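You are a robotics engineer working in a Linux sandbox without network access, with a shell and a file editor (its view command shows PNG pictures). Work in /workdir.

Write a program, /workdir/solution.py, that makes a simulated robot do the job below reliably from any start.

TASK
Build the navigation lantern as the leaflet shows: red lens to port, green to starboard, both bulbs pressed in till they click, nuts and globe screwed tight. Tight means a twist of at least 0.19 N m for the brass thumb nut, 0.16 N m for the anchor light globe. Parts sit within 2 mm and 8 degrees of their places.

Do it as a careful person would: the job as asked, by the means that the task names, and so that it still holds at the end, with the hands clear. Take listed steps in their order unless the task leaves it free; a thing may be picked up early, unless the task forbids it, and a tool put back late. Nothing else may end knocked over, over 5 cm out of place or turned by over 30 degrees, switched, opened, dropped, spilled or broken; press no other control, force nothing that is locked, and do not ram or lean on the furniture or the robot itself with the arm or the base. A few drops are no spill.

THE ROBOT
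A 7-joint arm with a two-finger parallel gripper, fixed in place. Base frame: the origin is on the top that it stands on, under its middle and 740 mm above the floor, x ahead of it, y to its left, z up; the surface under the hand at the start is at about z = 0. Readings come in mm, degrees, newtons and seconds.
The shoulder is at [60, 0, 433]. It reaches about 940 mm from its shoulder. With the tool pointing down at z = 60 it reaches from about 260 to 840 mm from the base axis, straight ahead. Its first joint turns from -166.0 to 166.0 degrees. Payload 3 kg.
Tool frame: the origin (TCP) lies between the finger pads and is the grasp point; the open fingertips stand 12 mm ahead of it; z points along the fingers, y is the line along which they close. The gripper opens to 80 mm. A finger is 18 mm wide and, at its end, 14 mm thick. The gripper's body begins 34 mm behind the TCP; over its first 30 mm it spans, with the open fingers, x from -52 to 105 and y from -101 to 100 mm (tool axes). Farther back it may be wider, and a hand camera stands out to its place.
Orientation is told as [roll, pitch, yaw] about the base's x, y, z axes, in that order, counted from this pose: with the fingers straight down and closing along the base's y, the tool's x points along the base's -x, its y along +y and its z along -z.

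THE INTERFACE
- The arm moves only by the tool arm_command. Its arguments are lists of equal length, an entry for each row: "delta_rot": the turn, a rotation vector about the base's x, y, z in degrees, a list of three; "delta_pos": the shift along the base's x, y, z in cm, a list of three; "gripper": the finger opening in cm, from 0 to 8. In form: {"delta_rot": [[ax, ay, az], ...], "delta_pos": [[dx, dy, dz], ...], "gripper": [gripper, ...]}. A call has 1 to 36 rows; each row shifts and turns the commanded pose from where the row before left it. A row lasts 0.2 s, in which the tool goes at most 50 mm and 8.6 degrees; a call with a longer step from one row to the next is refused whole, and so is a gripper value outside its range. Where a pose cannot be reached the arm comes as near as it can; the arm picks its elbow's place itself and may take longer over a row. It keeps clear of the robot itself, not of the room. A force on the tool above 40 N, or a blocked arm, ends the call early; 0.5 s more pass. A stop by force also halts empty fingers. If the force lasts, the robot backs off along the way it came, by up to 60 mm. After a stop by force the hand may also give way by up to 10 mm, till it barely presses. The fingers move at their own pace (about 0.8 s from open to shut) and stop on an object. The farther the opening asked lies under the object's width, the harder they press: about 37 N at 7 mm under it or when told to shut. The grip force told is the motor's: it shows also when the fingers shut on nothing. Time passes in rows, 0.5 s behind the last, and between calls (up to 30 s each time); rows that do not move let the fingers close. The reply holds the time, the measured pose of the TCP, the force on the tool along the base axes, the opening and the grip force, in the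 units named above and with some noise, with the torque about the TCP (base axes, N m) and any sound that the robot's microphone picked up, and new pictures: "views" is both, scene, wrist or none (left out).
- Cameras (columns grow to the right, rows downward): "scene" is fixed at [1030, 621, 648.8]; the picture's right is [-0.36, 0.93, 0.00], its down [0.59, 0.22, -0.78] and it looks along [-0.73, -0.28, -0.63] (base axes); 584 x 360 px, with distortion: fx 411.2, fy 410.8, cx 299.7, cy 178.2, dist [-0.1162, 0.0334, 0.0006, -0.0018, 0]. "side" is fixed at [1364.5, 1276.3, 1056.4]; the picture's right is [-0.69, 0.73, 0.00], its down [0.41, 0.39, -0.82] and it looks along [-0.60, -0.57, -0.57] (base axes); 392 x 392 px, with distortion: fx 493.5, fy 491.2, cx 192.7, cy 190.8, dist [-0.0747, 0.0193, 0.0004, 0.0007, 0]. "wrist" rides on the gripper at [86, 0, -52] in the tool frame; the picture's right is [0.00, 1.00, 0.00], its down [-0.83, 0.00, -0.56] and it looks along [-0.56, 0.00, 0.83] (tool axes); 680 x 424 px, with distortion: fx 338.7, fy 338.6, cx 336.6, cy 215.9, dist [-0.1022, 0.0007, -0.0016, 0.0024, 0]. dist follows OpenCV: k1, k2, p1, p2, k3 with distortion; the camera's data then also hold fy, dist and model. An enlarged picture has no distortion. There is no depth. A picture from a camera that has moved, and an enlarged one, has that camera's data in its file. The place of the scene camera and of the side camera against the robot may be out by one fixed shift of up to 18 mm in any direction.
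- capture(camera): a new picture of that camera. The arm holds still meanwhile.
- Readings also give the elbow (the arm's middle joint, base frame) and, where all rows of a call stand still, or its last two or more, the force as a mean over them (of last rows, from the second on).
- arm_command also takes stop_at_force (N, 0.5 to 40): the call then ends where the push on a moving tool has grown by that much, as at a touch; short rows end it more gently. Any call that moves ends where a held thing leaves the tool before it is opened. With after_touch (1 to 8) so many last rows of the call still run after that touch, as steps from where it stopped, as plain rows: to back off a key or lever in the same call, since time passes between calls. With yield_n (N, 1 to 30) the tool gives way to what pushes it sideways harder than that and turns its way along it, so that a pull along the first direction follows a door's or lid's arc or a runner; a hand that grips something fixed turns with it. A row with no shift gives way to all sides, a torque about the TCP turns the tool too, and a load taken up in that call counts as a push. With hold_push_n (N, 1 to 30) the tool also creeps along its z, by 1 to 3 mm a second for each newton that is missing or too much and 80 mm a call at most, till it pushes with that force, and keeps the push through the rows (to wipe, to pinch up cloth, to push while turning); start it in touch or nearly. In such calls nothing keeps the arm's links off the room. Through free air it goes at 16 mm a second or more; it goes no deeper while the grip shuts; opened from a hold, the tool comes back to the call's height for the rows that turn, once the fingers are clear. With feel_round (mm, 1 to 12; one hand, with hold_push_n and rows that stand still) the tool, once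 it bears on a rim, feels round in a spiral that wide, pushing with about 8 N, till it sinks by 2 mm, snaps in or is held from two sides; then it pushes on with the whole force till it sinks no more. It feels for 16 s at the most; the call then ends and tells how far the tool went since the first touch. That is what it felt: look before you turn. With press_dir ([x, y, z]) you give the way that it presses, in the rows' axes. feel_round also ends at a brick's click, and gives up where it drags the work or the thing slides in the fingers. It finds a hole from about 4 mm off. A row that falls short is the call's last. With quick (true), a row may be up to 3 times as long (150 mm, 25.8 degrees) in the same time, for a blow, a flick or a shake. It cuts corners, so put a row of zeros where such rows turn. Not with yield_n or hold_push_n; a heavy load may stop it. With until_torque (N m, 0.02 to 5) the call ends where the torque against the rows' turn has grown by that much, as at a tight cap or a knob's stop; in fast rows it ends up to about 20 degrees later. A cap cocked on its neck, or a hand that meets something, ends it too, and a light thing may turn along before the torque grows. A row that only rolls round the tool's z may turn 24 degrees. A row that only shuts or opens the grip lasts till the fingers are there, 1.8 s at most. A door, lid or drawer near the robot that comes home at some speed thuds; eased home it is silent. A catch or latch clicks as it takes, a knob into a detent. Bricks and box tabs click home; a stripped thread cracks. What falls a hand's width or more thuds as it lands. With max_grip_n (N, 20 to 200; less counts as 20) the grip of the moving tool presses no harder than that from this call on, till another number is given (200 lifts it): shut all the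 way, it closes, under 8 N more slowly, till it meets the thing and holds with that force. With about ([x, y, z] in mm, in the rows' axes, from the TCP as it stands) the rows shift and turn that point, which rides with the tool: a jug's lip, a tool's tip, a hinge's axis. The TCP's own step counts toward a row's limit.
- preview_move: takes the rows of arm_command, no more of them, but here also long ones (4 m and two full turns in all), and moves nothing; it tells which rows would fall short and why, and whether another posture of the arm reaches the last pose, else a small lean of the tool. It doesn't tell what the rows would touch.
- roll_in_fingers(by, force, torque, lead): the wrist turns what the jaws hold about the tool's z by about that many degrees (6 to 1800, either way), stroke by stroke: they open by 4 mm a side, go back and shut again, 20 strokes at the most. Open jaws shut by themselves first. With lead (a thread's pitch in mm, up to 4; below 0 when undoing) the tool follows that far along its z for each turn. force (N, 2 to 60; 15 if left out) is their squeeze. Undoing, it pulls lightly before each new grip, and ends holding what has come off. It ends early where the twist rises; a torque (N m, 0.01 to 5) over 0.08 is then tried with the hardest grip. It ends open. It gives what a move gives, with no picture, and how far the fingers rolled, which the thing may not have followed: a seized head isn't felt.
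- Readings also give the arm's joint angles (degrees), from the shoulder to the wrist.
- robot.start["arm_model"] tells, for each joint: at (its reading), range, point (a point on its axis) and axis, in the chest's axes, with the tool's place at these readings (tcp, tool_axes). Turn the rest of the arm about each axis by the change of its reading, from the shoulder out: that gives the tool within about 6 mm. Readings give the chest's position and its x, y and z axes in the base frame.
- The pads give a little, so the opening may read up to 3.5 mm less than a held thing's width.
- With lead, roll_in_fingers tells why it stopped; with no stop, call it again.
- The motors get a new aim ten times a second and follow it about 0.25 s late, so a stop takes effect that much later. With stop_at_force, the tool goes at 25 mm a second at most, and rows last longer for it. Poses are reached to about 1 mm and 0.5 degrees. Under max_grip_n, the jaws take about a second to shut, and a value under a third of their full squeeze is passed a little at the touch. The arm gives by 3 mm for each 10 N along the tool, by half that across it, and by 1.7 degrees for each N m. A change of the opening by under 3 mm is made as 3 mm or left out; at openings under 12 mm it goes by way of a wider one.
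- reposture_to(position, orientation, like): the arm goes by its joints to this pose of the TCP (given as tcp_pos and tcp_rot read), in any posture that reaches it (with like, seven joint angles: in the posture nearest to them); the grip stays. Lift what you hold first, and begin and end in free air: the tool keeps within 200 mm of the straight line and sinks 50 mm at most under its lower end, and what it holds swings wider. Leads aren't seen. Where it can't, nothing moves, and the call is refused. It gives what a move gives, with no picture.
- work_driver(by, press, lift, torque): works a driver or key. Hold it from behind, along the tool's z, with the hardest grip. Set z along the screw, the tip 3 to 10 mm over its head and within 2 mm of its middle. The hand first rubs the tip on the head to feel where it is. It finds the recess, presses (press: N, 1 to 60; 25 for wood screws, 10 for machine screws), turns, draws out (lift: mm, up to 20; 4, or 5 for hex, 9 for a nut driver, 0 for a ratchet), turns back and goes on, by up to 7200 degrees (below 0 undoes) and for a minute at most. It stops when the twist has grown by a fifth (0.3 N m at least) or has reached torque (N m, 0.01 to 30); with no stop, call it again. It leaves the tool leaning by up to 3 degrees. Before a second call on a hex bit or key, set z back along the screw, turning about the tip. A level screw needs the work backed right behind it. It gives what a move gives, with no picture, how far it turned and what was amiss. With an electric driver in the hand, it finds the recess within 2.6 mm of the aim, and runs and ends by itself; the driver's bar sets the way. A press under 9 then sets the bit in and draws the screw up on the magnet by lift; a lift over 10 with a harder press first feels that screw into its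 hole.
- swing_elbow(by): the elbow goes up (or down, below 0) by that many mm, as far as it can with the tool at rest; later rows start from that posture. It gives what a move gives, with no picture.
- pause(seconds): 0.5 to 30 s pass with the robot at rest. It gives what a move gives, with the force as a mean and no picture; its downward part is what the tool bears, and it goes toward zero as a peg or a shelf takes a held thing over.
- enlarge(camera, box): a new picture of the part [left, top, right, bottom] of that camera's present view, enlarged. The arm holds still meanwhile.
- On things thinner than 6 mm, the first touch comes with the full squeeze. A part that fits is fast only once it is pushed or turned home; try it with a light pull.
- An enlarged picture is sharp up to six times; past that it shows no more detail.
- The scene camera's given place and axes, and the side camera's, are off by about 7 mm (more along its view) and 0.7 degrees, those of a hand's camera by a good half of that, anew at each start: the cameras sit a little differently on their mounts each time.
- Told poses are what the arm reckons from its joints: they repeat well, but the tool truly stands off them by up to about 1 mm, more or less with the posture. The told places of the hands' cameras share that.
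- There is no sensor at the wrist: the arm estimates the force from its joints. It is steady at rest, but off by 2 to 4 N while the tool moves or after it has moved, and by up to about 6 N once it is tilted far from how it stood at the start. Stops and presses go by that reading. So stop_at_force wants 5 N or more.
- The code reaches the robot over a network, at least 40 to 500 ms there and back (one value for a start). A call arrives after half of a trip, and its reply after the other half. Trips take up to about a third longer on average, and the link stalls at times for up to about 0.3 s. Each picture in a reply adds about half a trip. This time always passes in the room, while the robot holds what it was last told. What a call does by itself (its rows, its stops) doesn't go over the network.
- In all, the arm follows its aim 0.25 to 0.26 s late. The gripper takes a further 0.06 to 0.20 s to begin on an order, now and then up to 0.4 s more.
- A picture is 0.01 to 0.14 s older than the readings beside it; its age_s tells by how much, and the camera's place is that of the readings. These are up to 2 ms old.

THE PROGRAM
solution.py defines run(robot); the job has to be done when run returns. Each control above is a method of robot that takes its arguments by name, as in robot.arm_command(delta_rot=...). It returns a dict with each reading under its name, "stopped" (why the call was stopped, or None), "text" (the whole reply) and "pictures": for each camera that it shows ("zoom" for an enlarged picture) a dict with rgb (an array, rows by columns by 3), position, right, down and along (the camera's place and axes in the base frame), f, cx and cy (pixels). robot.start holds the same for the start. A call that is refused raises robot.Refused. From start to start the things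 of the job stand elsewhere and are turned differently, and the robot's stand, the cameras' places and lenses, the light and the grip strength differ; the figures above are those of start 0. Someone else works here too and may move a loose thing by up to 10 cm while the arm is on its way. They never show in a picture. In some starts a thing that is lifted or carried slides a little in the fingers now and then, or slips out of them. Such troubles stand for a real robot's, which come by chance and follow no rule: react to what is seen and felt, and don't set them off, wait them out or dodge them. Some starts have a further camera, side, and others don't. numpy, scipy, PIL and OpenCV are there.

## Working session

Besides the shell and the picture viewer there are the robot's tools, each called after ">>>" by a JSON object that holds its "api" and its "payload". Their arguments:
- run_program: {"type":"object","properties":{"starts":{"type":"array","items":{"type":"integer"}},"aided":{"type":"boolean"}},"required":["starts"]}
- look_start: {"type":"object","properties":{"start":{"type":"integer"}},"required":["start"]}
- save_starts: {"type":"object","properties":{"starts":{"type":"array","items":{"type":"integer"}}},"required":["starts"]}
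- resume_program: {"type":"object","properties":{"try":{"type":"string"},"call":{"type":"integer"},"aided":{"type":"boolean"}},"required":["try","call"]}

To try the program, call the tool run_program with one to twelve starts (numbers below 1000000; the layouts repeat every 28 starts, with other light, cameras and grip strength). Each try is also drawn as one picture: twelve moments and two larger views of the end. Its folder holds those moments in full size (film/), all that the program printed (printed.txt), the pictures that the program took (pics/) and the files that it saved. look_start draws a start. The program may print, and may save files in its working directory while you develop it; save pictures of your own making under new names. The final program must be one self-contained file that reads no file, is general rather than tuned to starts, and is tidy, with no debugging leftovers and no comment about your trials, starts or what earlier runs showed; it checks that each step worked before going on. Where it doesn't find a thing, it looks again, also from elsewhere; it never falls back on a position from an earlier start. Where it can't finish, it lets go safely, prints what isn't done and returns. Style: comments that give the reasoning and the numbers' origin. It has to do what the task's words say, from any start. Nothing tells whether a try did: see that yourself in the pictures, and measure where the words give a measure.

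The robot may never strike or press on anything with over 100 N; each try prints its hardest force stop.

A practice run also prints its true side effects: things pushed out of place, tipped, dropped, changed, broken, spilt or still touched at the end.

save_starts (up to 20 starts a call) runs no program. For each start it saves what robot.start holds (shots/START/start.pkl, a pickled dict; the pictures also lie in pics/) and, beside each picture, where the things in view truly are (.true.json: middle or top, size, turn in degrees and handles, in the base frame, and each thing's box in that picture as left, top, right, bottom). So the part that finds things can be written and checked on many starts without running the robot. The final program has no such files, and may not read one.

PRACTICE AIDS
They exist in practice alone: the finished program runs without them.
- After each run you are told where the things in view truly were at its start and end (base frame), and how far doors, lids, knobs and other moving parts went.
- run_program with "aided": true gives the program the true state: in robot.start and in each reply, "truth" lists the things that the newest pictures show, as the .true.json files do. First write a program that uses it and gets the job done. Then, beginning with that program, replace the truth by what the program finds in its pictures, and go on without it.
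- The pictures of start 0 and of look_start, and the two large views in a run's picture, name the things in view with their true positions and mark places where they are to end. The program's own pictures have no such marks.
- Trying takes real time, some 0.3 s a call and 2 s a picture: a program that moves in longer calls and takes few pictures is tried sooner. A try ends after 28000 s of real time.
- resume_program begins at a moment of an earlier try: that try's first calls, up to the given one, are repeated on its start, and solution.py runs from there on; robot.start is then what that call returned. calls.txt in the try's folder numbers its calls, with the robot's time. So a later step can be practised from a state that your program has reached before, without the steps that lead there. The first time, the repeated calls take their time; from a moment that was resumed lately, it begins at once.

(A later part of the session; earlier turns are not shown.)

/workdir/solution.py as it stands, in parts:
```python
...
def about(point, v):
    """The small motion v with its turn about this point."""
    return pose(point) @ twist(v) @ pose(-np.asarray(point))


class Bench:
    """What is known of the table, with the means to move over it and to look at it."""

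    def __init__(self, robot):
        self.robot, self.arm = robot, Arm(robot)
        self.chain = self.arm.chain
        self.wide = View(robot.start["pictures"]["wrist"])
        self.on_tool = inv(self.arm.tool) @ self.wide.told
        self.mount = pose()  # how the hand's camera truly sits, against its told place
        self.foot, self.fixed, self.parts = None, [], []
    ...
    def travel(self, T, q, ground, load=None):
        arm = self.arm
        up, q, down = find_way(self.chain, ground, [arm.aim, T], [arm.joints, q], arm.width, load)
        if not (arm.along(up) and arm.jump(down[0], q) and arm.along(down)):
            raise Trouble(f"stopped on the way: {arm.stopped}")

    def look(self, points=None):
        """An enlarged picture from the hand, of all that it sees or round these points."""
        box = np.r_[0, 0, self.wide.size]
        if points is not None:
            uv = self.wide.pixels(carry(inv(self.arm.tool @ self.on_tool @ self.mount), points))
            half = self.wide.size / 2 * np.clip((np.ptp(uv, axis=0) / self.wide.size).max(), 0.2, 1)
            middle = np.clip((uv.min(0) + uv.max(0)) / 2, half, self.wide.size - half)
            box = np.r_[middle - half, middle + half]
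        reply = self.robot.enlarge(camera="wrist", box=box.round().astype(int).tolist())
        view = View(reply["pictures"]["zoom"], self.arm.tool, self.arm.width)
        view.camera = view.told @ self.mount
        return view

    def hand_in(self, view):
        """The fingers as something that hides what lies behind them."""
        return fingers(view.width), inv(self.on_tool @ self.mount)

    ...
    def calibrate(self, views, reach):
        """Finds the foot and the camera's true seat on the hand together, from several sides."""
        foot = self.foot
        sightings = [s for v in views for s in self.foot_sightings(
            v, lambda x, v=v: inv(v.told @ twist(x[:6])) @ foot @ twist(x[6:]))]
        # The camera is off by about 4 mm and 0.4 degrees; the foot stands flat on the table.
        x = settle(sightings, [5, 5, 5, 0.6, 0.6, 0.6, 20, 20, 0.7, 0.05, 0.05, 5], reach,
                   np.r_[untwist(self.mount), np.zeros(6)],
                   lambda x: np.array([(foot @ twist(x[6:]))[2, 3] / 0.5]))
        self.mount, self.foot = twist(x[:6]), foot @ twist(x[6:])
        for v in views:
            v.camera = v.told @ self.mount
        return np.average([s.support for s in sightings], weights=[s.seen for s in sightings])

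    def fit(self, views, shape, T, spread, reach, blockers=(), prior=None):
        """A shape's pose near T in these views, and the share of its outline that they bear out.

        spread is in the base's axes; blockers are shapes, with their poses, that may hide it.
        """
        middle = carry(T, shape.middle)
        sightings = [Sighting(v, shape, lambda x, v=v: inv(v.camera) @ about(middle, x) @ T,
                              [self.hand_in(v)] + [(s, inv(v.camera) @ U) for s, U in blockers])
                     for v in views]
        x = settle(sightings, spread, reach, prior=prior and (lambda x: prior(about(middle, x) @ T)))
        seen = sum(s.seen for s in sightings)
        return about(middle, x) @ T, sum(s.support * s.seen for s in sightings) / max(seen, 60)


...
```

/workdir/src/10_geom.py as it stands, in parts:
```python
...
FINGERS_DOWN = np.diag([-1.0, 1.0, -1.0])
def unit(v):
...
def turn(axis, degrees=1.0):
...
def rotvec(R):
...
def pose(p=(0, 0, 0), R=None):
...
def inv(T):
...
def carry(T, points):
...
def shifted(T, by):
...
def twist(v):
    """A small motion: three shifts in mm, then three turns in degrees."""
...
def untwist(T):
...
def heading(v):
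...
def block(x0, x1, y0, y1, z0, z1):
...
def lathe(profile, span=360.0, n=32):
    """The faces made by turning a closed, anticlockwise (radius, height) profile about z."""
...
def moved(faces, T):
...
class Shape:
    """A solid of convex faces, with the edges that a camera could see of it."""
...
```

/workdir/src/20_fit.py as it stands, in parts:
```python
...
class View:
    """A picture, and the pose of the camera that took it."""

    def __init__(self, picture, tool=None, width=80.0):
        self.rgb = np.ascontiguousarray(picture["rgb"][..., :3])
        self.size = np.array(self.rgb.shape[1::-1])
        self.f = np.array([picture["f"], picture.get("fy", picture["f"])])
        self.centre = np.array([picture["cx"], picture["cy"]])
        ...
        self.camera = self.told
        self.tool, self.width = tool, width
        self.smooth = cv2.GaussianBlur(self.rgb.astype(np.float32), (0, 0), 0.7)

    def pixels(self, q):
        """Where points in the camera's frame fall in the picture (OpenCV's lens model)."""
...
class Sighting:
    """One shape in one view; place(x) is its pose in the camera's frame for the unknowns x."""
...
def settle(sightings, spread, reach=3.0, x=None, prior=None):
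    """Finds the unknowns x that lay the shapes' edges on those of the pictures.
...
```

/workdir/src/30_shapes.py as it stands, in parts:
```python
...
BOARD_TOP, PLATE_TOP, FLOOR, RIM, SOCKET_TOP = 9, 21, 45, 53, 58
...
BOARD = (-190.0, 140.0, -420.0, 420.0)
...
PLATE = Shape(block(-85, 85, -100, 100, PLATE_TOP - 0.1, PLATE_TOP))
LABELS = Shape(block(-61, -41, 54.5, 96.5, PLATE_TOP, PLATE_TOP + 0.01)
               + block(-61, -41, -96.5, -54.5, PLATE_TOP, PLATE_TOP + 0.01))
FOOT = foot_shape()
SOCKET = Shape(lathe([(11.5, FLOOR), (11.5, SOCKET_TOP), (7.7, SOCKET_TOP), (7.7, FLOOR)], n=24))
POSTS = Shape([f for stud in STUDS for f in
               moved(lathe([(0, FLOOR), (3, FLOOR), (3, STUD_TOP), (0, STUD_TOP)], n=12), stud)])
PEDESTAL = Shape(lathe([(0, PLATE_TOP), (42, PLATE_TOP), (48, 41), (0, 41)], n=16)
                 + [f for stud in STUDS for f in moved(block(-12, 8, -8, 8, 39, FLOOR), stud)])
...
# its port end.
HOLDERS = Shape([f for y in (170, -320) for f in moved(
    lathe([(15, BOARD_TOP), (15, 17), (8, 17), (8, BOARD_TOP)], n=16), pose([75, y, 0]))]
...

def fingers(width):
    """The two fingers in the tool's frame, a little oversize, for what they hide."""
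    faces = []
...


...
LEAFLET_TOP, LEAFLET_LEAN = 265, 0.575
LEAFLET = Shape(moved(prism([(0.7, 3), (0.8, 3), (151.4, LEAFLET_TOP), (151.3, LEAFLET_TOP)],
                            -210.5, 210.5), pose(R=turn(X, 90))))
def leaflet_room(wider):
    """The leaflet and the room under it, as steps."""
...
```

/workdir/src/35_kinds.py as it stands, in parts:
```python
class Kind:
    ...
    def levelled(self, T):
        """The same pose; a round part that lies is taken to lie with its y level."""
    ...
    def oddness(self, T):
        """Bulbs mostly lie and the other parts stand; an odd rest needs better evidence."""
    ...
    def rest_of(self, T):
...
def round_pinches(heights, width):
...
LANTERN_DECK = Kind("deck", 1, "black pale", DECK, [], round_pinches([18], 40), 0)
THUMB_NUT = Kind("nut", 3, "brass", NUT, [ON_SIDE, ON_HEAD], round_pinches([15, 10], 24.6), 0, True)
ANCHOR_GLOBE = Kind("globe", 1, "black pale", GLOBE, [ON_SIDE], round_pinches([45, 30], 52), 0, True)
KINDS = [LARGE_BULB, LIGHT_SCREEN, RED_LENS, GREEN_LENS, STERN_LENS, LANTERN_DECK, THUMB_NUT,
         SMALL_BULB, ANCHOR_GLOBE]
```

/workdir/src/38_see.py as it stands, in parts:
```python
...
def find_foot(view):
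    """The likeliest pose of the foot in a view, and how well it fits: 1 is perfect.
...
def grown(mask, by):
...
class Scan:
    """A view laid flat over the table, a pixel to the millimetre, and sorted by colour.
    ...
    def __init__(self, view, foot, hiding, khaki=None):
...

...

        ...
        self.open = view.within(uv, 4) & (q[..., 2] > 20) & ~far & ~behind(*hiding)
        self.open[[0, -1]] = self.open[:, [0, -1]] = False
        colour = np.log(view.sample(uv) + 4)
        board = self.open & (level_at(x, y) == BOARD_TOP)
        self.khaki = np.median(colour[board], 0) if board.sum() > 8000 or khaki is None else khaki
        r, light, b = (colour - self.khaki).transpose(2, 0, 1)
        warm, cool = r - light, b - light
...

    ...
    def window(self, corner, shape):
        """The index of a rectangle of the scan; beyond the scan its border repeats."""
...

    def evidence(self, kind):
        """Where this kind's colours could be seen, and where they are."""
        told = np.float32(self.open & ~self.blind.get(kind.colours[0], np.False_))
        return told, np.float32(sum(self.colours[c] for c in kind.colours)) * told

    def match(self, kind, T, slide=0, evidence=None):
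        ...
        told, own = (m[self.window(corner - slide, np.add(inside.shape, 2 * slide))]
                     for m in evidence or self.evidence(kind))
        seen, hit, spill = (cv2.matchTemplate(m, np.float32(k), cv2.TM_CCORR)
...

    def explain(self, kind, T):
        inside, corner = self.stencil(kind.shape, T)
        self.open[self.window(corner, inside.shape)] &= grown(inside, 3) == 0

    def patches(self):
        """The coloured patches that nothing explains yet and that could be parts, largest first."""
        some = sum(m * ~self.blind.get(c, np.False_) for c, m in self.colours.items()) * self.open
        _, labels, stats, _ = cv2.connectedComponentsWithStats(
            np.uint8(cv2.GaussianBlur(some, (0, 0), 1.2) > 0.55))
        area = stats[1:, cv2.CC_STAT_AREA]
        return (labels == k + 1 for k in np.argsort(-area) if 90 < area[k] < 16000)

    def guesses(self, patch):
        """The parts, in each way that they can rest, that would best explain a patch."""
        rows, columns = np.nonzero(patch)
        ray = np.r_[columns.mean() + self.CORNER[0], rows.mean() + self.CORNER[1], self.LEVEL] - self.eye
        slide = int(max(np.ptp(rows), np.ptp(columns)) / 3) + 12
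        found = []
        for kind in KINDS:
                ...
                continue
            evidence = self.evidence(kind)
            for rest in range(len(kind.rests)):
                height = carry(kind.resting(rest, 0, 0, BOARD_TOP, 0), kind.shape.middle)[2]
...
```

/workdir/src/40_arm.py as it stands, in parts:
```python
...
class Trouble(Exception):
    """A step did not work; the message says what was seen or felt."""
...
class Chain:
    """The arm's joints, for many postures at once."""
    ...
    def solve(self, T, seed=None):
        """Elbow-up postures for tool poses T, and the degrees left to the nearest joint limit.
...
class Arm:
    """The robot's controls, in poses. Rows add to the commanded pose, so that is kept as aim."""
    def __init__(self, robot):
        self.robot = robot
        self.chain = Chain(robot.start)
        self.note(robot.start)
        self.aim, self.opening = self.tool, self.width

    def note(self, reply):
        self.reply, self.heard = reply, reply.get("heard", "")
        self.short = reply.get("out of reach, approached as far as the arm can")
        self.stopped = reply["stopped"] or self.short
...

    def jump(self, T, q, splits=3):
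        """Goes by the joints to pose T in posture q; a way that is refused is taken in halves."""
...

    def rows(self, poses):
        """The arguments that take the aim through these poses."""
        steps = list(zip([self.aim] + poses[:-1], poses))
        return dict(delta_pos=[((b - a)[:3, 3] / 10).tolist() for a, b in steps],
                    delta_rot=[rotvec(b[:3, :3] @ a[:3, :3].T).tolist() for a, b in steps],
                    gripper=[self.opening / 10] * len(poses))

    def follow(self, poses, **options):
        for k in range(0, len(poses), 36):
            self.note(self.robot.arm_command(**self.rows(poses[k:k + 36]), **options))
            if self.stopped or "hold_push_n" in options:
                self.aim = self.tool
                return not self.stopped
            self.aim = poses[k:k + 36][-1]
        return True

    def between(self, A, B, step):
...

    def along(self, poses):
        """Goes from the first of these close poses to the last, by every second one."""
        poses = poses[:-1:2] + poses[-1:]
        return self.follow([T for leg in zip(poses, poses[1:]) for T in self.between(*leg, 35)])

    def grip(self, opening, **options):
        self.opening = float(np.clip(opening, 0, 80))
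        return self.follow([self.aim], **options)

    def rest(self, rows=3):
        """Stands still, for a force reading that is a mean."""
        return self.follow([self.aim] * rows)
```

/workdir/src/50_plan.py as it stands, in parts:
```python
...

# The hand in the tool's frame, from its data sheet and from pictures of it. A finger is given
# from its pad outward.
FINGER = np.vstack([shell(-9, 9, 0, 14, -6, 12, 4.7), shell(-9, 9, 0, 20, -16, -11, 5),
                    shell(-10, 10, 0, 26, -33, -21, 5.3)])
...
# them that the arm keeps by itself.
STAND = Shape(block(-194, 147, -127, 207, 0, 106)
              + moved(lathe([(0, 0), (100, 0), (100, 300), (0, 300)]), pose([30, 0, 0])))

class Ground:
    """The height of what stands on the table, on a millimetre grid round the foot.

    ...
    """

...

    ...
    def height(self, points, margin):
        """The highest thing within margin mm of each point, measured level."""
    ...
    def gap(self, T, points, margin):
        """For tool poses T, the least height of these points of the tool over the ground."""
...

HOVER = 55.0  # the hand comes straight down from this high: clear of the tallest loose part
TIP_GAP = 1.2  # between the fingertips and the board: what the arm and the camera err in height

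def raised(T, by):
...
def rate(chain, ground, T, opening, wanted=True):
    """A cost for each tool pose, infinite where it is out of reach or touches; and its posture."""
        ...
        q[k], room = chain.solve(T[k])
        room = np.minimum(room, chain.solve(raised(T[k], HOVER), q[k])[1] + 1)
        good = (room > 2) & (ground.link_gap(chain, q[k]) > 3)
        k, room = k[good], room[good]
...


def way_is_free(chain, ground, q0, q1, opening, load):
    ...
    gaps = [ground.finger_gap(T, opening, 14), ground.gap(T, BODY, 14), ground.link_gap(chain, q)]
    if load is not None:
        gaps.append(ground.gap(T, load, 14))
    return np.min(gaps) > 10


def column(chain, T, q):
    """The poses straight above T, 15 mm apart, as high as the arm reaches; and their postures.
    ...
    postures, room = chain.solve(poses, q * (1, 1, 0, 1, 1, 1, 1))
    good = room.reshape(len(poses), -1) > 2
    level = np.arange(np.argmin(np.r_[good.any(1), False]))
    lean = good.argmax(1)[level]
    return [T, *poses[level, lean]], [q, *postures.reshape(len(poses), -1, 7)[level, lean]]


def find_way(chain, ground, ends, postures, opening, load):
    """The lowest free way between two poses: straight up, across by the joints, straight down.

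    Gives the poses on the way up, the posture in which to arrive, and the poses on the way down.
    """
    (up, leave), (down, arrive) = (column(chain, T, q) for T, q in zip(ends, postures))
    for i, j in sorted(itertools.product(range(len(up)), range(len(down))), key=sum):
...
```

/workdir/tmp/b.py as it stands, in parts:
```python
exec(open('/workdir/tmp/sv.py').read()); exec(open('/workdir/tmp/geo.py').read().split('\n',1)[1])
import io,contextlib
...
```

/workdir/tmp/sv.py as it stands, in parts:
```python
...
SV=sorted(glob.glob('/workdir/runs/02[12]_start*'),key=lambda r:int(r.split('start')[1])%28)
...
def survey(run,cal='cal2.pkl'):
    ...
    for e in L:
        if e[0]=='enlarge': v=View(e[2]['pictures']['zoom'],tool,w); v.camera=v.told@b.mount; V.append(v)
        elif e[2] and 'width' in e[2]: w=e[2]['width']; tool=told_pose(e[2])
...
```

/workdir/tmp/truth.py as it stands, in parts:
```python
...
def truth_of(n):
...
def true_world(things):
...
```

```bash
cd /workdir
python - <<'E'
p='src/50_plan.py'; s=open(p).read()
old=s[s.index("STAND = Shape("):s.index("class Ground")]
s=s.replace(old,'''STAND = Shape(block(-194, 148, -131, 217, 0, 106) + block(-100, 60, -85, 85, 0, 240)
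              + moved(lathe([(0, 0), (68, 0), (68, 300), (0, 300)], n=16), pose([60, 0, 0])))


''')
s=s.replace('''        room = np.minimum(room, chain.solve(raised(T[k], HOVER), q[k])[1] + 1)
''','''        room = np.minimum(room, chain.solve(raised(T[k], 15), q[k])[1] + 1)
''').replace("good = room.reshape(len(poses), -1) > 2","good = room.reshape(len(poses), -1) > 1")
s=s.replace('''    if load is not None:
        gaps.append(ground.gap(T, load, 14))
    return np.min(gaps) > 10
''','''    # A loose part may have been put anywhere since it was seen: keep over the tallest.
    lowest = FINGER
    if load is not None:
        gaps.append(ground.gap(T, load, 14))
        lowest = np.vstack([FINGER, load])
    return np.min(gaps) > 10 and (T[:, 2, :3] @ lowest.T + T[:, 2, 3:]).min() > TALLEST
''').replace('''HOVER = 55.0  # the hand comes straight down from this high: clear of the tallest loose part
''','''TALLEST = BOARD_TOP + 57  # the globe's top, as it stands on the board
HOVER = 60.0  # the hand comes straight down from this high, and looks first
''')
s=s.replace('''    return [T, *poses[level, lean]], [q, *postures.reshape(len(poses), -1, 7)[level, lean]]
''','''    return [T, *poses[level, lean]], [q, *postures.reshape(len(poses), -1, 7)[level, lean]]


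def above(chain, T, q, rise):
    """The pose of that column which is at least so high above T, and its posture."""
    poses, postures = column(chain, T, q)
    k = min(int(np.ceil(rise / 15)), len(poses) - 1)
    return poses[k], postures[k]
''')
open(p,'w').write(s)

p='src/35_kinds.py'; s=open(p).read()
s=s.replace("round_pinches([15, 10], 24.6)","round_pinches([15, 10, 19], 24.6)")
open(p,'w').write(s)

p='src/30_shapes.py'; s=open(p).read()
old=s[s.index("HOLDERS = Shape("):s.index("def fingers(")]
s=s.replace(old,'''RINGS = [(75, 170), (75, -320)]
RACKS = [(x - 6.5, x + 6.5, 152, 188, BOARD_TOP, 17) for x in (-20, -95)]
HOLDERS = Shape([f for rack in RACKS for f in block(*rack)] + [f for x, y in RINGS for f in moved(
    lathe([(15, BOARD_TOP), (15, 17), (8, 17), (8, BOARD_TOP)], n=16), pose([x, y, 0]))])
BASKET = Shape(block(-184, 107, 441, 700, 0, 68))
STEPS = [(*BOARD, 0, BOARD_TOP), (-85, 85, -100, 100, BOARD_TOP, PLATE_TOP)]
BOARD_BLOCK, PLATE_BLOCK = (Shape(block(*step)) for step in STEPS)


def level_at(x, y):
    """The height of table, board or plate at this place in the foot's frame."""
    return np.max([top * ((x > x0) & (x < x1) & (y > y0) & (y < y1))
                   for x0, x1, y0, y1, _, top in STEPS], 0)


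def clearances(points):
    """How far a cloud in the foot's frame is from the table, each step and each holder."""
    x, y, z = points.T
    gaps = [z] + [np.max([x0 - x, x - x1, y0 - y, y - y1, z - top], 0)
                  for x0, x1, y0, y1, _, top in STEPS + RACKS]
    gaps += [np.maximum(np.hypot(x - a, y - b) - 15, z - 17) for a, b in RINGS]
    return np.min(gaps, 1)


''')
open(p,'w').write(s)

p='src/38_see.py'; s=open(p).read()
s=s.replace('''        self.open[[0, -1]] = self.open[:, [0, -1]] = False
''','''        self.open[[0, -1]] = self.open[:, [0, -1]] = False
        self.left = self.open.copy()  # what no known part explains yet
''')
s=s.replace("r, light, b = (colour - self.khaki).transpose(2, 0, 1)","r, light, b = np.float32(colour - self.khaki).transpose(2, 0, 1)")
s=s.replace('''    def evidence(self, kind):
        """Where this kind's colours could be seen, and where they are."""
        told = np.float32(self.open & ~self.blind.get(kind.colours[0], np.False_))''','''    def evidence(self, kind, within):
        """Where this kind's colours could be seen, and where they are."""
        told = np.float32(within & ~self.blind.get(kind.colours[0], np.False_))''')
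s=s.replace("evidence or self.evidence(kind))","evidence or self.evidence(kind, self.open))").replace("evidence = self.evidence(kind)\n","evidence = self.evidence(kind, self.left)\n")
s=s.replace("self.open[self.window(corner, inside.shape)] &= grown(inside, 3) == 0","self.left[self.window(corner, inside.shape)] &= grown(inside, 3) == 0").replace("self.colours.items()) * self.open","self.colours.items()) * self.left")
s=s.replace('''    def explain(self''','''    def sharpness(self, match):
        """Pixels to the millimetre on a matched part, less by the share that is hidden."""
        middle = carry(inv(self.view.camera) @ match.T, match.kind.shape.middle)
        return match.seen * self.view.f[0] / np.linalg.norm(middle)

    def explain(self''')
open(p,'w').write(s)

p='src/40_arm.py'; s=open(p).read()
s=s.replace('''        self.chain = Chain(robot.start)
        self.note''','''        self.chain = Chain(robot.start)
        self.sounds = []
        self.note''').replace('''        self.reply, self.heard = reply, reply.get("heard", "")
''','''        self.reply = reply
        if reply.get("heard"):
            self.sounds.append(reply["heard"])
''')
s=s.replace('''    def rows(self, poses):
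        """The arguments that take the aim through these poses."""
        steps = list(zip([self.aim] + poses[:-1], poses))
        return dict(delta_pos=[((b - a)[:3, 3] / 10).tolist() for a, b in steps],
                    delta_rot=[rotvec(b[:3, :3] @ a[:3, :3].T).tolist() for a, b in steps],
                    gripper=[self.opening / 10] * len(poses))

    def follow(self, poses, **options):
        for k in range(0, len(poses), 36):
            self.note(self.robot.arm_command(**self.rows(poses[k:k + 36]), **options))
            if self.stopped or "hold_push_n" in options:
                self.aim = self.tool
                return not self.stopped
            self.aim = poses[k:k + 36][-1]
        return True
''','''    def follow(self, poses, openings=None, **options):
        """Takes the aim through these poses, a row for each; False if the robot stopped early."""
        openings = openings or [self.opening] * len(poses)
        for k in range(0, len(poses), 36):
            steps = list(zip([self.aim] + poses[k:k + 35], poses[k:k + 36]))
            self.note(self.robot.arm_command(
                delta_pos=[((b - a)[:3, 3] / 10).tolist() for a, b in steps],
                delta_rot=[rotvec(b[:3, :3] @ a[:3, :3].T).tolist() for a, b in steps],
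                gripper=[float(w) / 10 for w in openings[k:k + 36]], **options))
            self.opening = openings[k:k + 36][-1]
            self.aim = self.tool if self.stopped or "hold_push_n" in options else steps[-1][1]
            if self.stopped:
                return False
        return True
''')
s=s.replace('''    def along(self, poses):
        """Goes from the first of these close poses to the last, by every second one."""
        poses = poses[:-1:2] + poses[-1:]
        return self.follow([T for leg in zip(poses, poses[1:]) for T in self.between(*leg, 35)])
''','''    def along(self, poses, step=35.0, **options):
        """Goes from the first of these close poses to the last, by every second one."""
        poses = poses[:-1:2] + poses[-1:]
        return self.follow([T for leg in zip(poses, poses[1:]) for T in self.between(*leg, step)],
                           **options)
''')
old=s[s.index("    def grip(self"):]
s=s.replace(old,'''    def grip(self, opening, **options):
        return self.follow([self.aim], [np.clip(opening, 0, 80)], **options)

    def roll(self, **options):
        """Turns what is between the fingers with the robot's own strokes; they end open."""
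        self.note(self.robot.roll_in_fingers(**options))
        self.aim, self.opening = self.tool, self.width
''')
open(p,'w').write(s)
E
cat > src/60_bench.py <<'E'
# ---------------------------------------------------------------------------------------------
# Getting about and looking
# ---------------------------------------------------------------------------------------------

class Part:
    """A part of the kit at pose T, with the scan that showed it and how sharply."""

    def __init__(self, kind, T, scan=None, sharp=0.0):
        self.kind, self.T, self.scan, self.sharp = kind, T, scan, sharp

    def middle(self):
        return carry(self.T, self.kind.shape.middle)


def about(point, v):
    """The small motion v with its turn about this point."""
    return pose(point) @ twist(v) @ pose(-np.asarray(point))


def around(point, radius):
    return point + radius * np.vstack([np.eye(3), -np.eye(3)])


# From CLOSE a picture shows the 10 cm round a part that it may have been moved by; from WIDE, half
# of the board. The SWEEP's places (foot's frame) cover the board and the table round it.
CLOSE, WIDE = 190, 320
SWEEP = [(-40, 280), (-30, -270), (-170, 90), (110, 0), (-170, -110), (-250, 320), (-250, -320),
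         (100, 340), (100, -340)]


class Bench:
    """What is known of the table, with the means to move over it and to look at it."""

    def __init__(self, robot):
        self.robot, self.arm = robot, Arm(robot)
        self.chain = self.arm.chain
        self.wide = View(robot.start["pictures"]["wrist"])
        self.on_tool = inv(self.arm.tool) @ self.wide.told
        self.mount = pose()  # how the hand's camera truly sits, against its told place
        self.foot = self.leaflet = self.khaki = self.lost = None
        self.loose, self.mounted = [], []

    def lantern(self):
        """The foot and all that is on it by now, as shapes with their poses."""
        return ([(s, self.foot) for s in (FOOT, POSTS, PEDESTAL)]
                + [(p.kind.shape, p.T) for p in self.mounted])

    def furniture(self):
        return [(BASKET, self.foot), (STAND, pose()), self.leaflet]

    def ground(self, without=None, more=()):
        things = [(s, self.foot) for s in (BOARD_BLOCK, PLATE_BLOCK, HOLDERS, SOCKET)]
        things += [(p.kind.shape, p.T) for p in self.loose if p is not without]
        return Ground(self.foot, [carry(T, s.triangles)
                                  for s, T in [*things, *self.lantern(), *self.furniture(), *more]])

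    def travel(self, T, q, ground, load=None):
        arm = self.arm
        up, q, down = find_way(self.chain, ground, [arm.aim, T], [arm.joints, q], arm.width, load)
        if not (arm.along(up) and arm.jump(down[0], q) and arm.along(down)):
            raise Trouble(f"stopped on the way: {arm.stopped}")

    def look(self, points=None):
        """An enlarged picture from the hand, of all that it sees or round these points."""
        box = np.r_[0, 0, self.wide.size]
        if points is not None:
            uv = self.wide.pixels(carry(inv(self.arm.tool @ self.on_tool @ self.mount), points))
            half = self.wide.size / 2 * np.clip((np.ptp(uv, axis=0) / self.wide.size).max(), 0.2, 1)
            middle = np.clip((uv.min(0) + uv.max(0)) / 2, half, self.wide.size - half)
            box = np.r_[middle - half, middle + half]
        reply = self.robot.enlarge(camera="wrist", box=box.round().astype(int).tolist())
        view = View(reply["pictures"]["zoom"], self.arm.width)
        view.camera, view.tool = view.told @ self.mount, view.told @ inv(self.on_tool)
        return view

    def look_at(self, target, distance, ground, leans=(0, 15, 34), unlike=(), radius=None):
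        """Aims the camera at the target from the handiest side that differs from earlier views."""
        camera = self.on_tool @ self.mount
        turns = [turn(Z, yaw) @ FINGERS_DOWN @ turn(Y, lean) @ turn(X, roll)
                 for yaw in range(0, 360, 15) for lean in leans for roll in (0, -20, 20)]
        T = np.array([pose(target - R @ carry(camera, [0, 0, distance]), R) for R in turns])
        cost, q = rate(self.chain, ground, raised(T, -20), 80)
        q, room = self.chain.solve(T, q)
        eyes = (T @ camera)[:, :3, 3]
        sight = target + unit(eyes - target)[:, None] * np.arange(45, distance, 5)[:, None]
        cost += 6 * (ground.height(sight, 14) > sight[..., 2]).any(1)
        cost += np.abs(q - self.arm.joints).max(1) / 60 + np.where(room > 2, 0, np.inf)
        for view in unlike:
            cost += 4 * (T[:, :3, 1] @ view.tool[:3, 1] > np.cos(np.radians(70)))
        if cost.min() == np.inf:
            if distance > 600:
                raise Trouble("no place from which to look there")
            return self.look_at(target, distance + 70, ground, (0, 15, 34), unlike, radius)
        self.travel(T[cost.argmin()], q[cost.argmin()], ground)
        self.arm.opening < 80 and self.arm.grip(80)
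        return self.look(radius and around(target, radius))

    def hand_in(self, view):
        """The fingers as something that hides what lies behind them."""
        return fingers(view.width), view.tool

    def sighting(self, view, shape, place, blockers=()):
        """A shape at pose place(x) in a view, behind the fingers and these shapes."""
        back = inv(view.camera)
        return Sighting(view, shape, lambda x: back @ place(x),
                        [(s, back @ T) for s, T in [self.hand_in(view), *blockers]])

    def fit(self, views, shape, T, spread, reach, blockers=(), prior=None):
        """A shape's pose near T in these views, and the share of its outline that they bear out.

        spread is in the base's axes. The pose is as the first view has it: in another posture
        the arm errs otherwise, by about a millimetre.
        """
        middle = carry(T, shape.middle)
        sightings = [self.sighting(v, shape, lambda x, i=i: shifted(
            about(middle, x[:6]) @ T, x[3 + 3 * i:6 + 3 * i] * (i > 0)), blockers)
            for i, v in enumerate(views)]
        x = settle(sightings, np.r_[spread, np.ones(3 * len(views) - 3)], reach,
                   prior=prior and (lambda x: prior(about(middle, x[:6]) @ T)))
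        seen = sum(s.seen for s in sightings)
        return about(middle, x[:6]) @ T, sum(s.support * s.seen for s in sightings) / max(seen, 60)

    # ----- The things that stay where they are -----

    def calibrate(self, views, reach):
        """Finds the foot and the camera's true seat on the hand together, from several sides."""
        foot = self.foot
        sightings = [self.sighting(v, shape, lambda x, v=v: (
            v.camera @ inv(v.told @ twist(x[:6])) @ foot @ twist(x[6:])), self.lantern())
            for v in views for shape in (PLATE, LABELS)]
        # The camera is off by about 4 mm and 0.4 degrees; the foot stands flat on the table.
        x = settle(sightings, [5, 5, 5, 0.6, 0.6, 0.6, 20, 20, 0.7, 0.05, 0.05, 5], reach,
                   np.r_[untwist(self.mount), np.zeros(6)],
                   lambda x: np.array([(foot @ twist(x[6:]))[2, 3] / 0.5]))
        self.mount, self.foot = twist(x[:6]), foot @ twist(x[6:])
        for v in views:
            v.camera = v.told @ self.mount
        return np.average([s.support for s in sightings], weights=[s.seen + 1 for s in sightings])

    def foot_in(self, view, blockers=()):
        """The foot's pose as this view has it: aiming by that takes the arm's own error out."""
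        sightings = [self.sighting(view, shape, lambda x: self.foot @ twist(x),
                                   [*self.lantern(), *blockers]) for shape in (PLATE, LABELS)]
        return self.foot @ twist(settle(sightings, [1, 1, 0.7, 0.1, 0.1, 0.2], 2.5))

    def first_look(self):
        """Finds the foot from above all that stands on the table; gives the view."""
        arm, views = self.arm, []
        pictures = list(self.robot.start["pictures"].values())
        for tries in range(5):
            score, self.foot = max((find_foot(View(p)) for p in pictures), key=lambda f: f[0])
            # The foot itself scores 0.7 and more; anything else stays under 0.6.
            if score < 0.65:
                # Perhaps the arm hides it: look at the table a side at a time.
                self.foot = pose(turn(Z, heading(arm.tool[:3, 3]) + 50 * (-1) ** tries * (tries + 1))
                                 @ [480, 0, 0])
            ceiling = Ground(self.foot, [carry(self.foot, Shape(
                block(-520, 480, -720, 720, 0, LEAFLET_TOP + 5)).triangles)])
            views.append(self.look_at(carry(self.foot, [60, 0, 20]), 500, ceiling, (15, 34), views))
            score, foot = find_foot(views[-1])
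            if score > 0.65:
                self.foot = foot
                if self.calibrate(views[-1:], 14) > 0.6:
                    return views[-1]
            pictures = list(self.robot.capture(camera="scene")["pictures"].values())
        raise Trouble("the lantern's foot is nowhere to be seen")

    def orient(self):
        """Measures the foot, the camera's seat and the leaflet, and lists the loose parts."""
        views = [self.first_look()]

        def unsurveyed():
            # The leaflet stands just off the board's bow edge, up to 60 mm to either side.
            self.leaflet = leaflet_room(60), self.foot @ pose([BOARD[1] + 18, 0, 0])
            return self.ground(more=[(Shape(block(*BOARD, 0, TALLEST)), self.foot)])

        for leans, distance in (((34,), 260), ((0,), 220), ((0,), 220), ((0,), 220)):
            views.append(self.look_at(carry(self.foot, [0, 0, 30]), distance, unsurveyed(), leans,
                                      views[1:]))
            support = self.calibrate(views, 10)
        if support < 0.7:
            raise Trouble("the pictures of the foot don't agree")
        for x, y in SWEEP[:2]:
            views.append(self.look_at(carry(self.foot, [x, y, 20]), WIDE, unsurveyed(), (15, 34)))
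        self.calibrate(views, 4)
        self.find_leaflet(views)
        for view in views[:0:-1]:
            self.notice(view)

    def find_leaflet(self, views):
        fits = []
        for side in (-45, -15, 15, 45):
            guess = self.foot @ pose([BOARD[1] + 34, side, 0])
            sightings = [self.sighting(v, LEAFLET, lambda x: guess @ twist(x), self.lantern())
                         for v in views]
            x = settle(sightings, [8, 20, 0.3, 0.05, 0.05, 3], 20)
            fits.append((np.average([s.support for s in sightings],
                                    weights=[s.seen + 1 for s in sightings]), guess @ twist(x)))
        support, T = max(fits, key=lambda f: f[0])
        if support > 0.6:
            self.leaflet = leaflet_room(3), T

    # ----- The loose parts -----

    def lay(self, kind, T, views, blockers):
        """Fits a part that rests on the table. Only on uneven ground can it lean."""
        spin = 0.01 if kind.turned and abs(T[2, 2]) > 0.9 else 8
        back, eye, middle = inv(self.foot), views[0].camera[:3, 3], carry(T, kind.shape.middle)
        sunk = level_at(*carry(back, middle)[:2]) - carry(back @ T, kind.shape.corners)[:, 2].min()
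        flat = shifted(T, (middle - eye) * sunk / (middle - eye)[2])
        best = self.fit(views, kind.shape, flat, [4, 4, 0.3, 0.05, 0.05, spin], 5, blockers)
        cloud = carry(back @ best[0], kind.cloud)
        if best[1] < 0.85 and (np.ptp(level_at(*cloud.T[:2])) or (clearances(cloud) < 4).sum() > 1):
            leaning = self.fit(views, kind.shape, best[0], [5, 5, 5, 10, 10, spin], 8, blockers,
                               lambda U: clearances(carry(back @ U, kind.cloud)).min(keepdims=True))
            if leaning[1] > best[1] + 0.1:
                return leaning[0], leaning[1] - 0.05
        return best

    def identify(self, scan, patch, former):
        """The part that a patch shows, or None. former are the parts that were thereabouts."""
        guesses = scan.guesses(patch)
        usual = {g.kind: g for g in guesses[::-1] if not g.kind.oddness(g.T)}
        blockers = self.lantern() + [(p.kind.shape, p.T) for p in self.loose]
        blockers += [(s, raised(self.foot, -1)) for s in (PLATE_BLOCK, HOLDERS)]
        best = (0, None)
        for i, guess in enumerate(guesses):
            kind = guess.kind
            if guess.gain < 0.5 * guesses[0].gain or i > 3 and usual.get(kind) is not guess:
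                continue
            T, support = self.lay(kind, guess.T, [scan.view], blockers)
            match = scan.match(kind, T, 0, scan.evidence(kind, scan.left))
            score = support + match.purity + match.gain / max(guesses[0].gain, 1) / 2
            # One view can mistake a standing part for a lying one; two can't.
            for earlier in [p.scan for p in former if p.scan
                            and np.linalg.norm(p.middle() - carry(T, kind.shape.middle)) < 50][:1]:
                then = earlier.match(kind, T, 3)
                if then.purity > 0.4 and then.seen > 0.3:
                    both = self.lay(kind, T, [scan.view, earlier.view], blockers)
                    if both[1] > max(0.7, support - 0.15):
                        T, score = both[0], score + (both[1] + then.purity - 1) / 2
            score -= 0.2 * kind.oddness(T)
            if score > best[0] and support > 0.65 and match.purity > 0.45:
                best = (score, Part(kind, kind.levelled(T), scan, scan.sharpness(match)))
        return best[1]

    def notice(self, view, afresh=None, hiding=()):
        """Brings the list of loose parts up to date with a view; gives those found anew in it."""
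        scan = Scan(view, self.foot, [self.hand_in(view), *self.lantern(), *self.furniture(),
                                      *hiding], self.khaki)
        self.khaki, doubted, found = scan.khaki, {}, []
        for part in self.loose[:]:
            match = scan.match(part.kind, part.T, 4)
            if match.seen > 0.5 and (part is afresh or match.purity < 0.4
                                     or scan.sharpness(match) > 1.3 * part.sharp):
                self.loose.remove(part)
                doubted[part] = match.purity
            else:
                scan.explain(part.kind, part.T)
        for patch in scan.patches():
            part = self.identify(scan, patch, doubted)
            if part:
                found.append(part)
                self.loose.append(part)
                scan.explain(part.kind, part.T)
            else:
                scan.left &= ~patch
        # What still shows its colour, though no shape fitted it, stays on the list as it was.
        self.loose += [part for part, purity in doubted.items() if purity > 0.4 and all(
            np.linalg.norm(part.middle() - p.middle()) > 30 for p in found)]
        return found

    def find(self, kind, shun=()):
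        """A loose part of this kind, seen just now from close by; last of all one at shun."""
        visits = []
        for _ in range(18):
            def nearest(parts):
                return sorted(parts, key=lambda p: np.linalg.norm(p.middle() - self.arm.tool[:3, 3])
                              + 1e3 * sum(np.linalg.norm(p.middle() - s) < 20 for s in shun))

            # Where it was seen, where it was lost, what could be mistaken for it, and all over.
            places = [(p.middle(), CLOSE, 3, p) for p in nearest(self.loose) if p.kind is kind]
            places += [(self.lost, WIDE, 2, None)] * (self.lost is not None)
            places += [(p.middle(), CLOSE, 1, p) for p in nearest(self.loose)
                       if p.kind is not kind and p.kind.colours[0] == kind.colours[0] and p.sharp < 1]
            places += [(carry(self.foot, [x, y, 20]), WIDE, 1, None) for x, y in SWEEP]
            earlier = [[view for there, far, view in visits
                        if far == distance and np.linalg.norm(there - place) < 30]
                       for place, distance, _, _ in places]
            k = np.argmin([len(views) // place[2] for views, place in zip(earlier, places)])
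            place, distance, _, part = places[k]
            view = self.look_at(place, distance, self.ground(), unlike=earlier[k],
                                radius=part and 100)
            visits.append((place, distance, view))
            self.lost = place if part and part.kind is kind else self.lost
            found = [p for p in self.notice(view, part) if p.kind is kind and p.sharp > 0.9
                     and np.linalg.norm(p.middle() - place) < 120]
            if part and found:
                self.lost = None
                return min(found, key=lambda p: np.linalg.norm(p.middle() - place))
        raise Trouble(f"no {kind.name} is to be seen")
E
python - <<'E'
p='/workdir/src/20_fit.py'; s=open(p).read()
s=s.replace("def __init__(self, picture, tool=None, width=80.0):","def __init__(self, picture, width=80.0):").replace("self.tool, self.width = tool, width","self.tool, self.width = None, width")
open(p,'w').write(s)
p='/workdir/src/38_see.py'; s=open(p).read()
old=s[s.index("    def patches("):s.index("    def guesses(")]
s=s.replace(old,'''    def patches(self):
        """The largest coloured patch that is left and could be a part, again and again."""
        some = sum(m * ~self.blind.get(c, np.False_) for c, m in self.colours.items())
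        for _ in range(20):
            _, labels, stats, _ = cv2.connectedComponentsWithStats(
                np.uint8(cv2.GaussianBlur(some * self.left, (0, 0), 1.2) > 0.55))
            area = stats[:, cv2.CC_STAT_AREA]
            # From a nut's third to the deck with a neighbour; the background is larger.
            area = np.where((area > 130) & (area < 25000), area, 0)
            if not area.any():
                return
            yield labels == area.argmax()

''')
open(p,'w').write(s)
p='/workdir/tmp/sv.py'; s=open(p).read()
s=s.replace("v=View(e[2]['pictures']['zoom'],tool,w); v.camera=v.told@b.mount;","v=View(e[2]['pictures']['zoom'],w); v.camera=v.told@b.mount; v.tool=v.told@inv(b.on_tool);")
s+='''def err(kind,T,parts):
    c=[(np.linalg.norm(carry(T,kind.shape.middle)-carry(U,k.shape.middle)),k,U) for k,U in parts]; d,k,U=min(c,key=lambda c:c[0])
    e='' if k is kind else ' WRONG(%s)'%k.name
    if k is kind and bool(kind.rest_of(T))!=bool(kind.rest_of(U)): e+=' REST'
    if k is kind and not kind.turned and not kind.rest_of(U):
        y=np.linalg.norm(rotvec(inv(T)@U))
        if y>8: e+=' yaw%.0f'%y
    if d>4.5: e+=' d%.0f'%d
    return e
'''
open(p,'w').write(s)
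E
cat > tmp/det1.py <<'E'
exec(open('/workdir/tmp/sv.py').read())
for run in [SV[int(a)] for a in sys.argv[1:]]:
    n,b,V=survey(run); F,parts=true_world(truth_of(n)); t0=time.time()
    b.leaflet=leaflet_room(60),b.foot@pose([158,0,0]); b.find_leaflet(V); t1=time.time()
    for v in V[:0:-1]: b.notice(v)
    miss=[k.name for k in KINDS if sum(p.kind is k for p in b.loose)<k.count]
    print(n,'%.0f+%.0fs'%(t1-t0,time.time()-t1),untwist(inv(true_world.leaf)@b.leaflet[1])[[0,1,5]].round(),'miss',miss,[p.kind.name+e+' s%.1f'%p.sharp for p in b.loose for e in [err(p.kind,p.T,parts)] if e],flush=True)
E
python tmp/det1.py 0 1 2 3 4 5 6 > tmp/o1.txt 2>&1 & python tmp/det1.py 7 8 9 10 11 12 13 > tmp/o2.txt 2>&1; wait; cat tmp/o1.txt tmp/o2.txt | cut -c1-250
```

```text
28 1+23s [-6. 13.  1.] miss [] []
30 1+17s [-1.  1. -0.] miss [] []
31 1+11s [-0.  2. -0.] miss [] []
33 1+13s [-13. -31.  -1.] miss [] ['screen REST yaw178 d18 s0.5']
7 1+14s [3. 9. 2.] miss ['stern lens'] ['green lens yaw18 s0.6', 'small bulb WRONG(stern lens) d34 s0.3']
9 1+11s [-2. -0.  0.] miss [] []
41 1+18s [-10. -28.  -0.] miss ['large bulb'] ['small bulb WRONG(nut) d217 s0.3', 'small bulb WRONG(large bulb) d5 s1.0']
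42 1+15s [-1.  1. -0.] miss [] []
43 3+18s [-1.  1.  0.] miss [] ['stern lens WRONG(small bulb) d49 s0.1']
16 1+11s [-0.  2. -0.] miss [] []
46 1+10s [-1. -0. -0.] miss [] []
47 1+15s [-0. -1. -0.] miss [] ['large bulb d13 s0.8']
49 1+14s [ -3. -31.  -3.] miss [] ['screen yaw40 s0.6']
26 1+16s [1. 0. 0.] miss [] ['green lens d5 s0.5']
```

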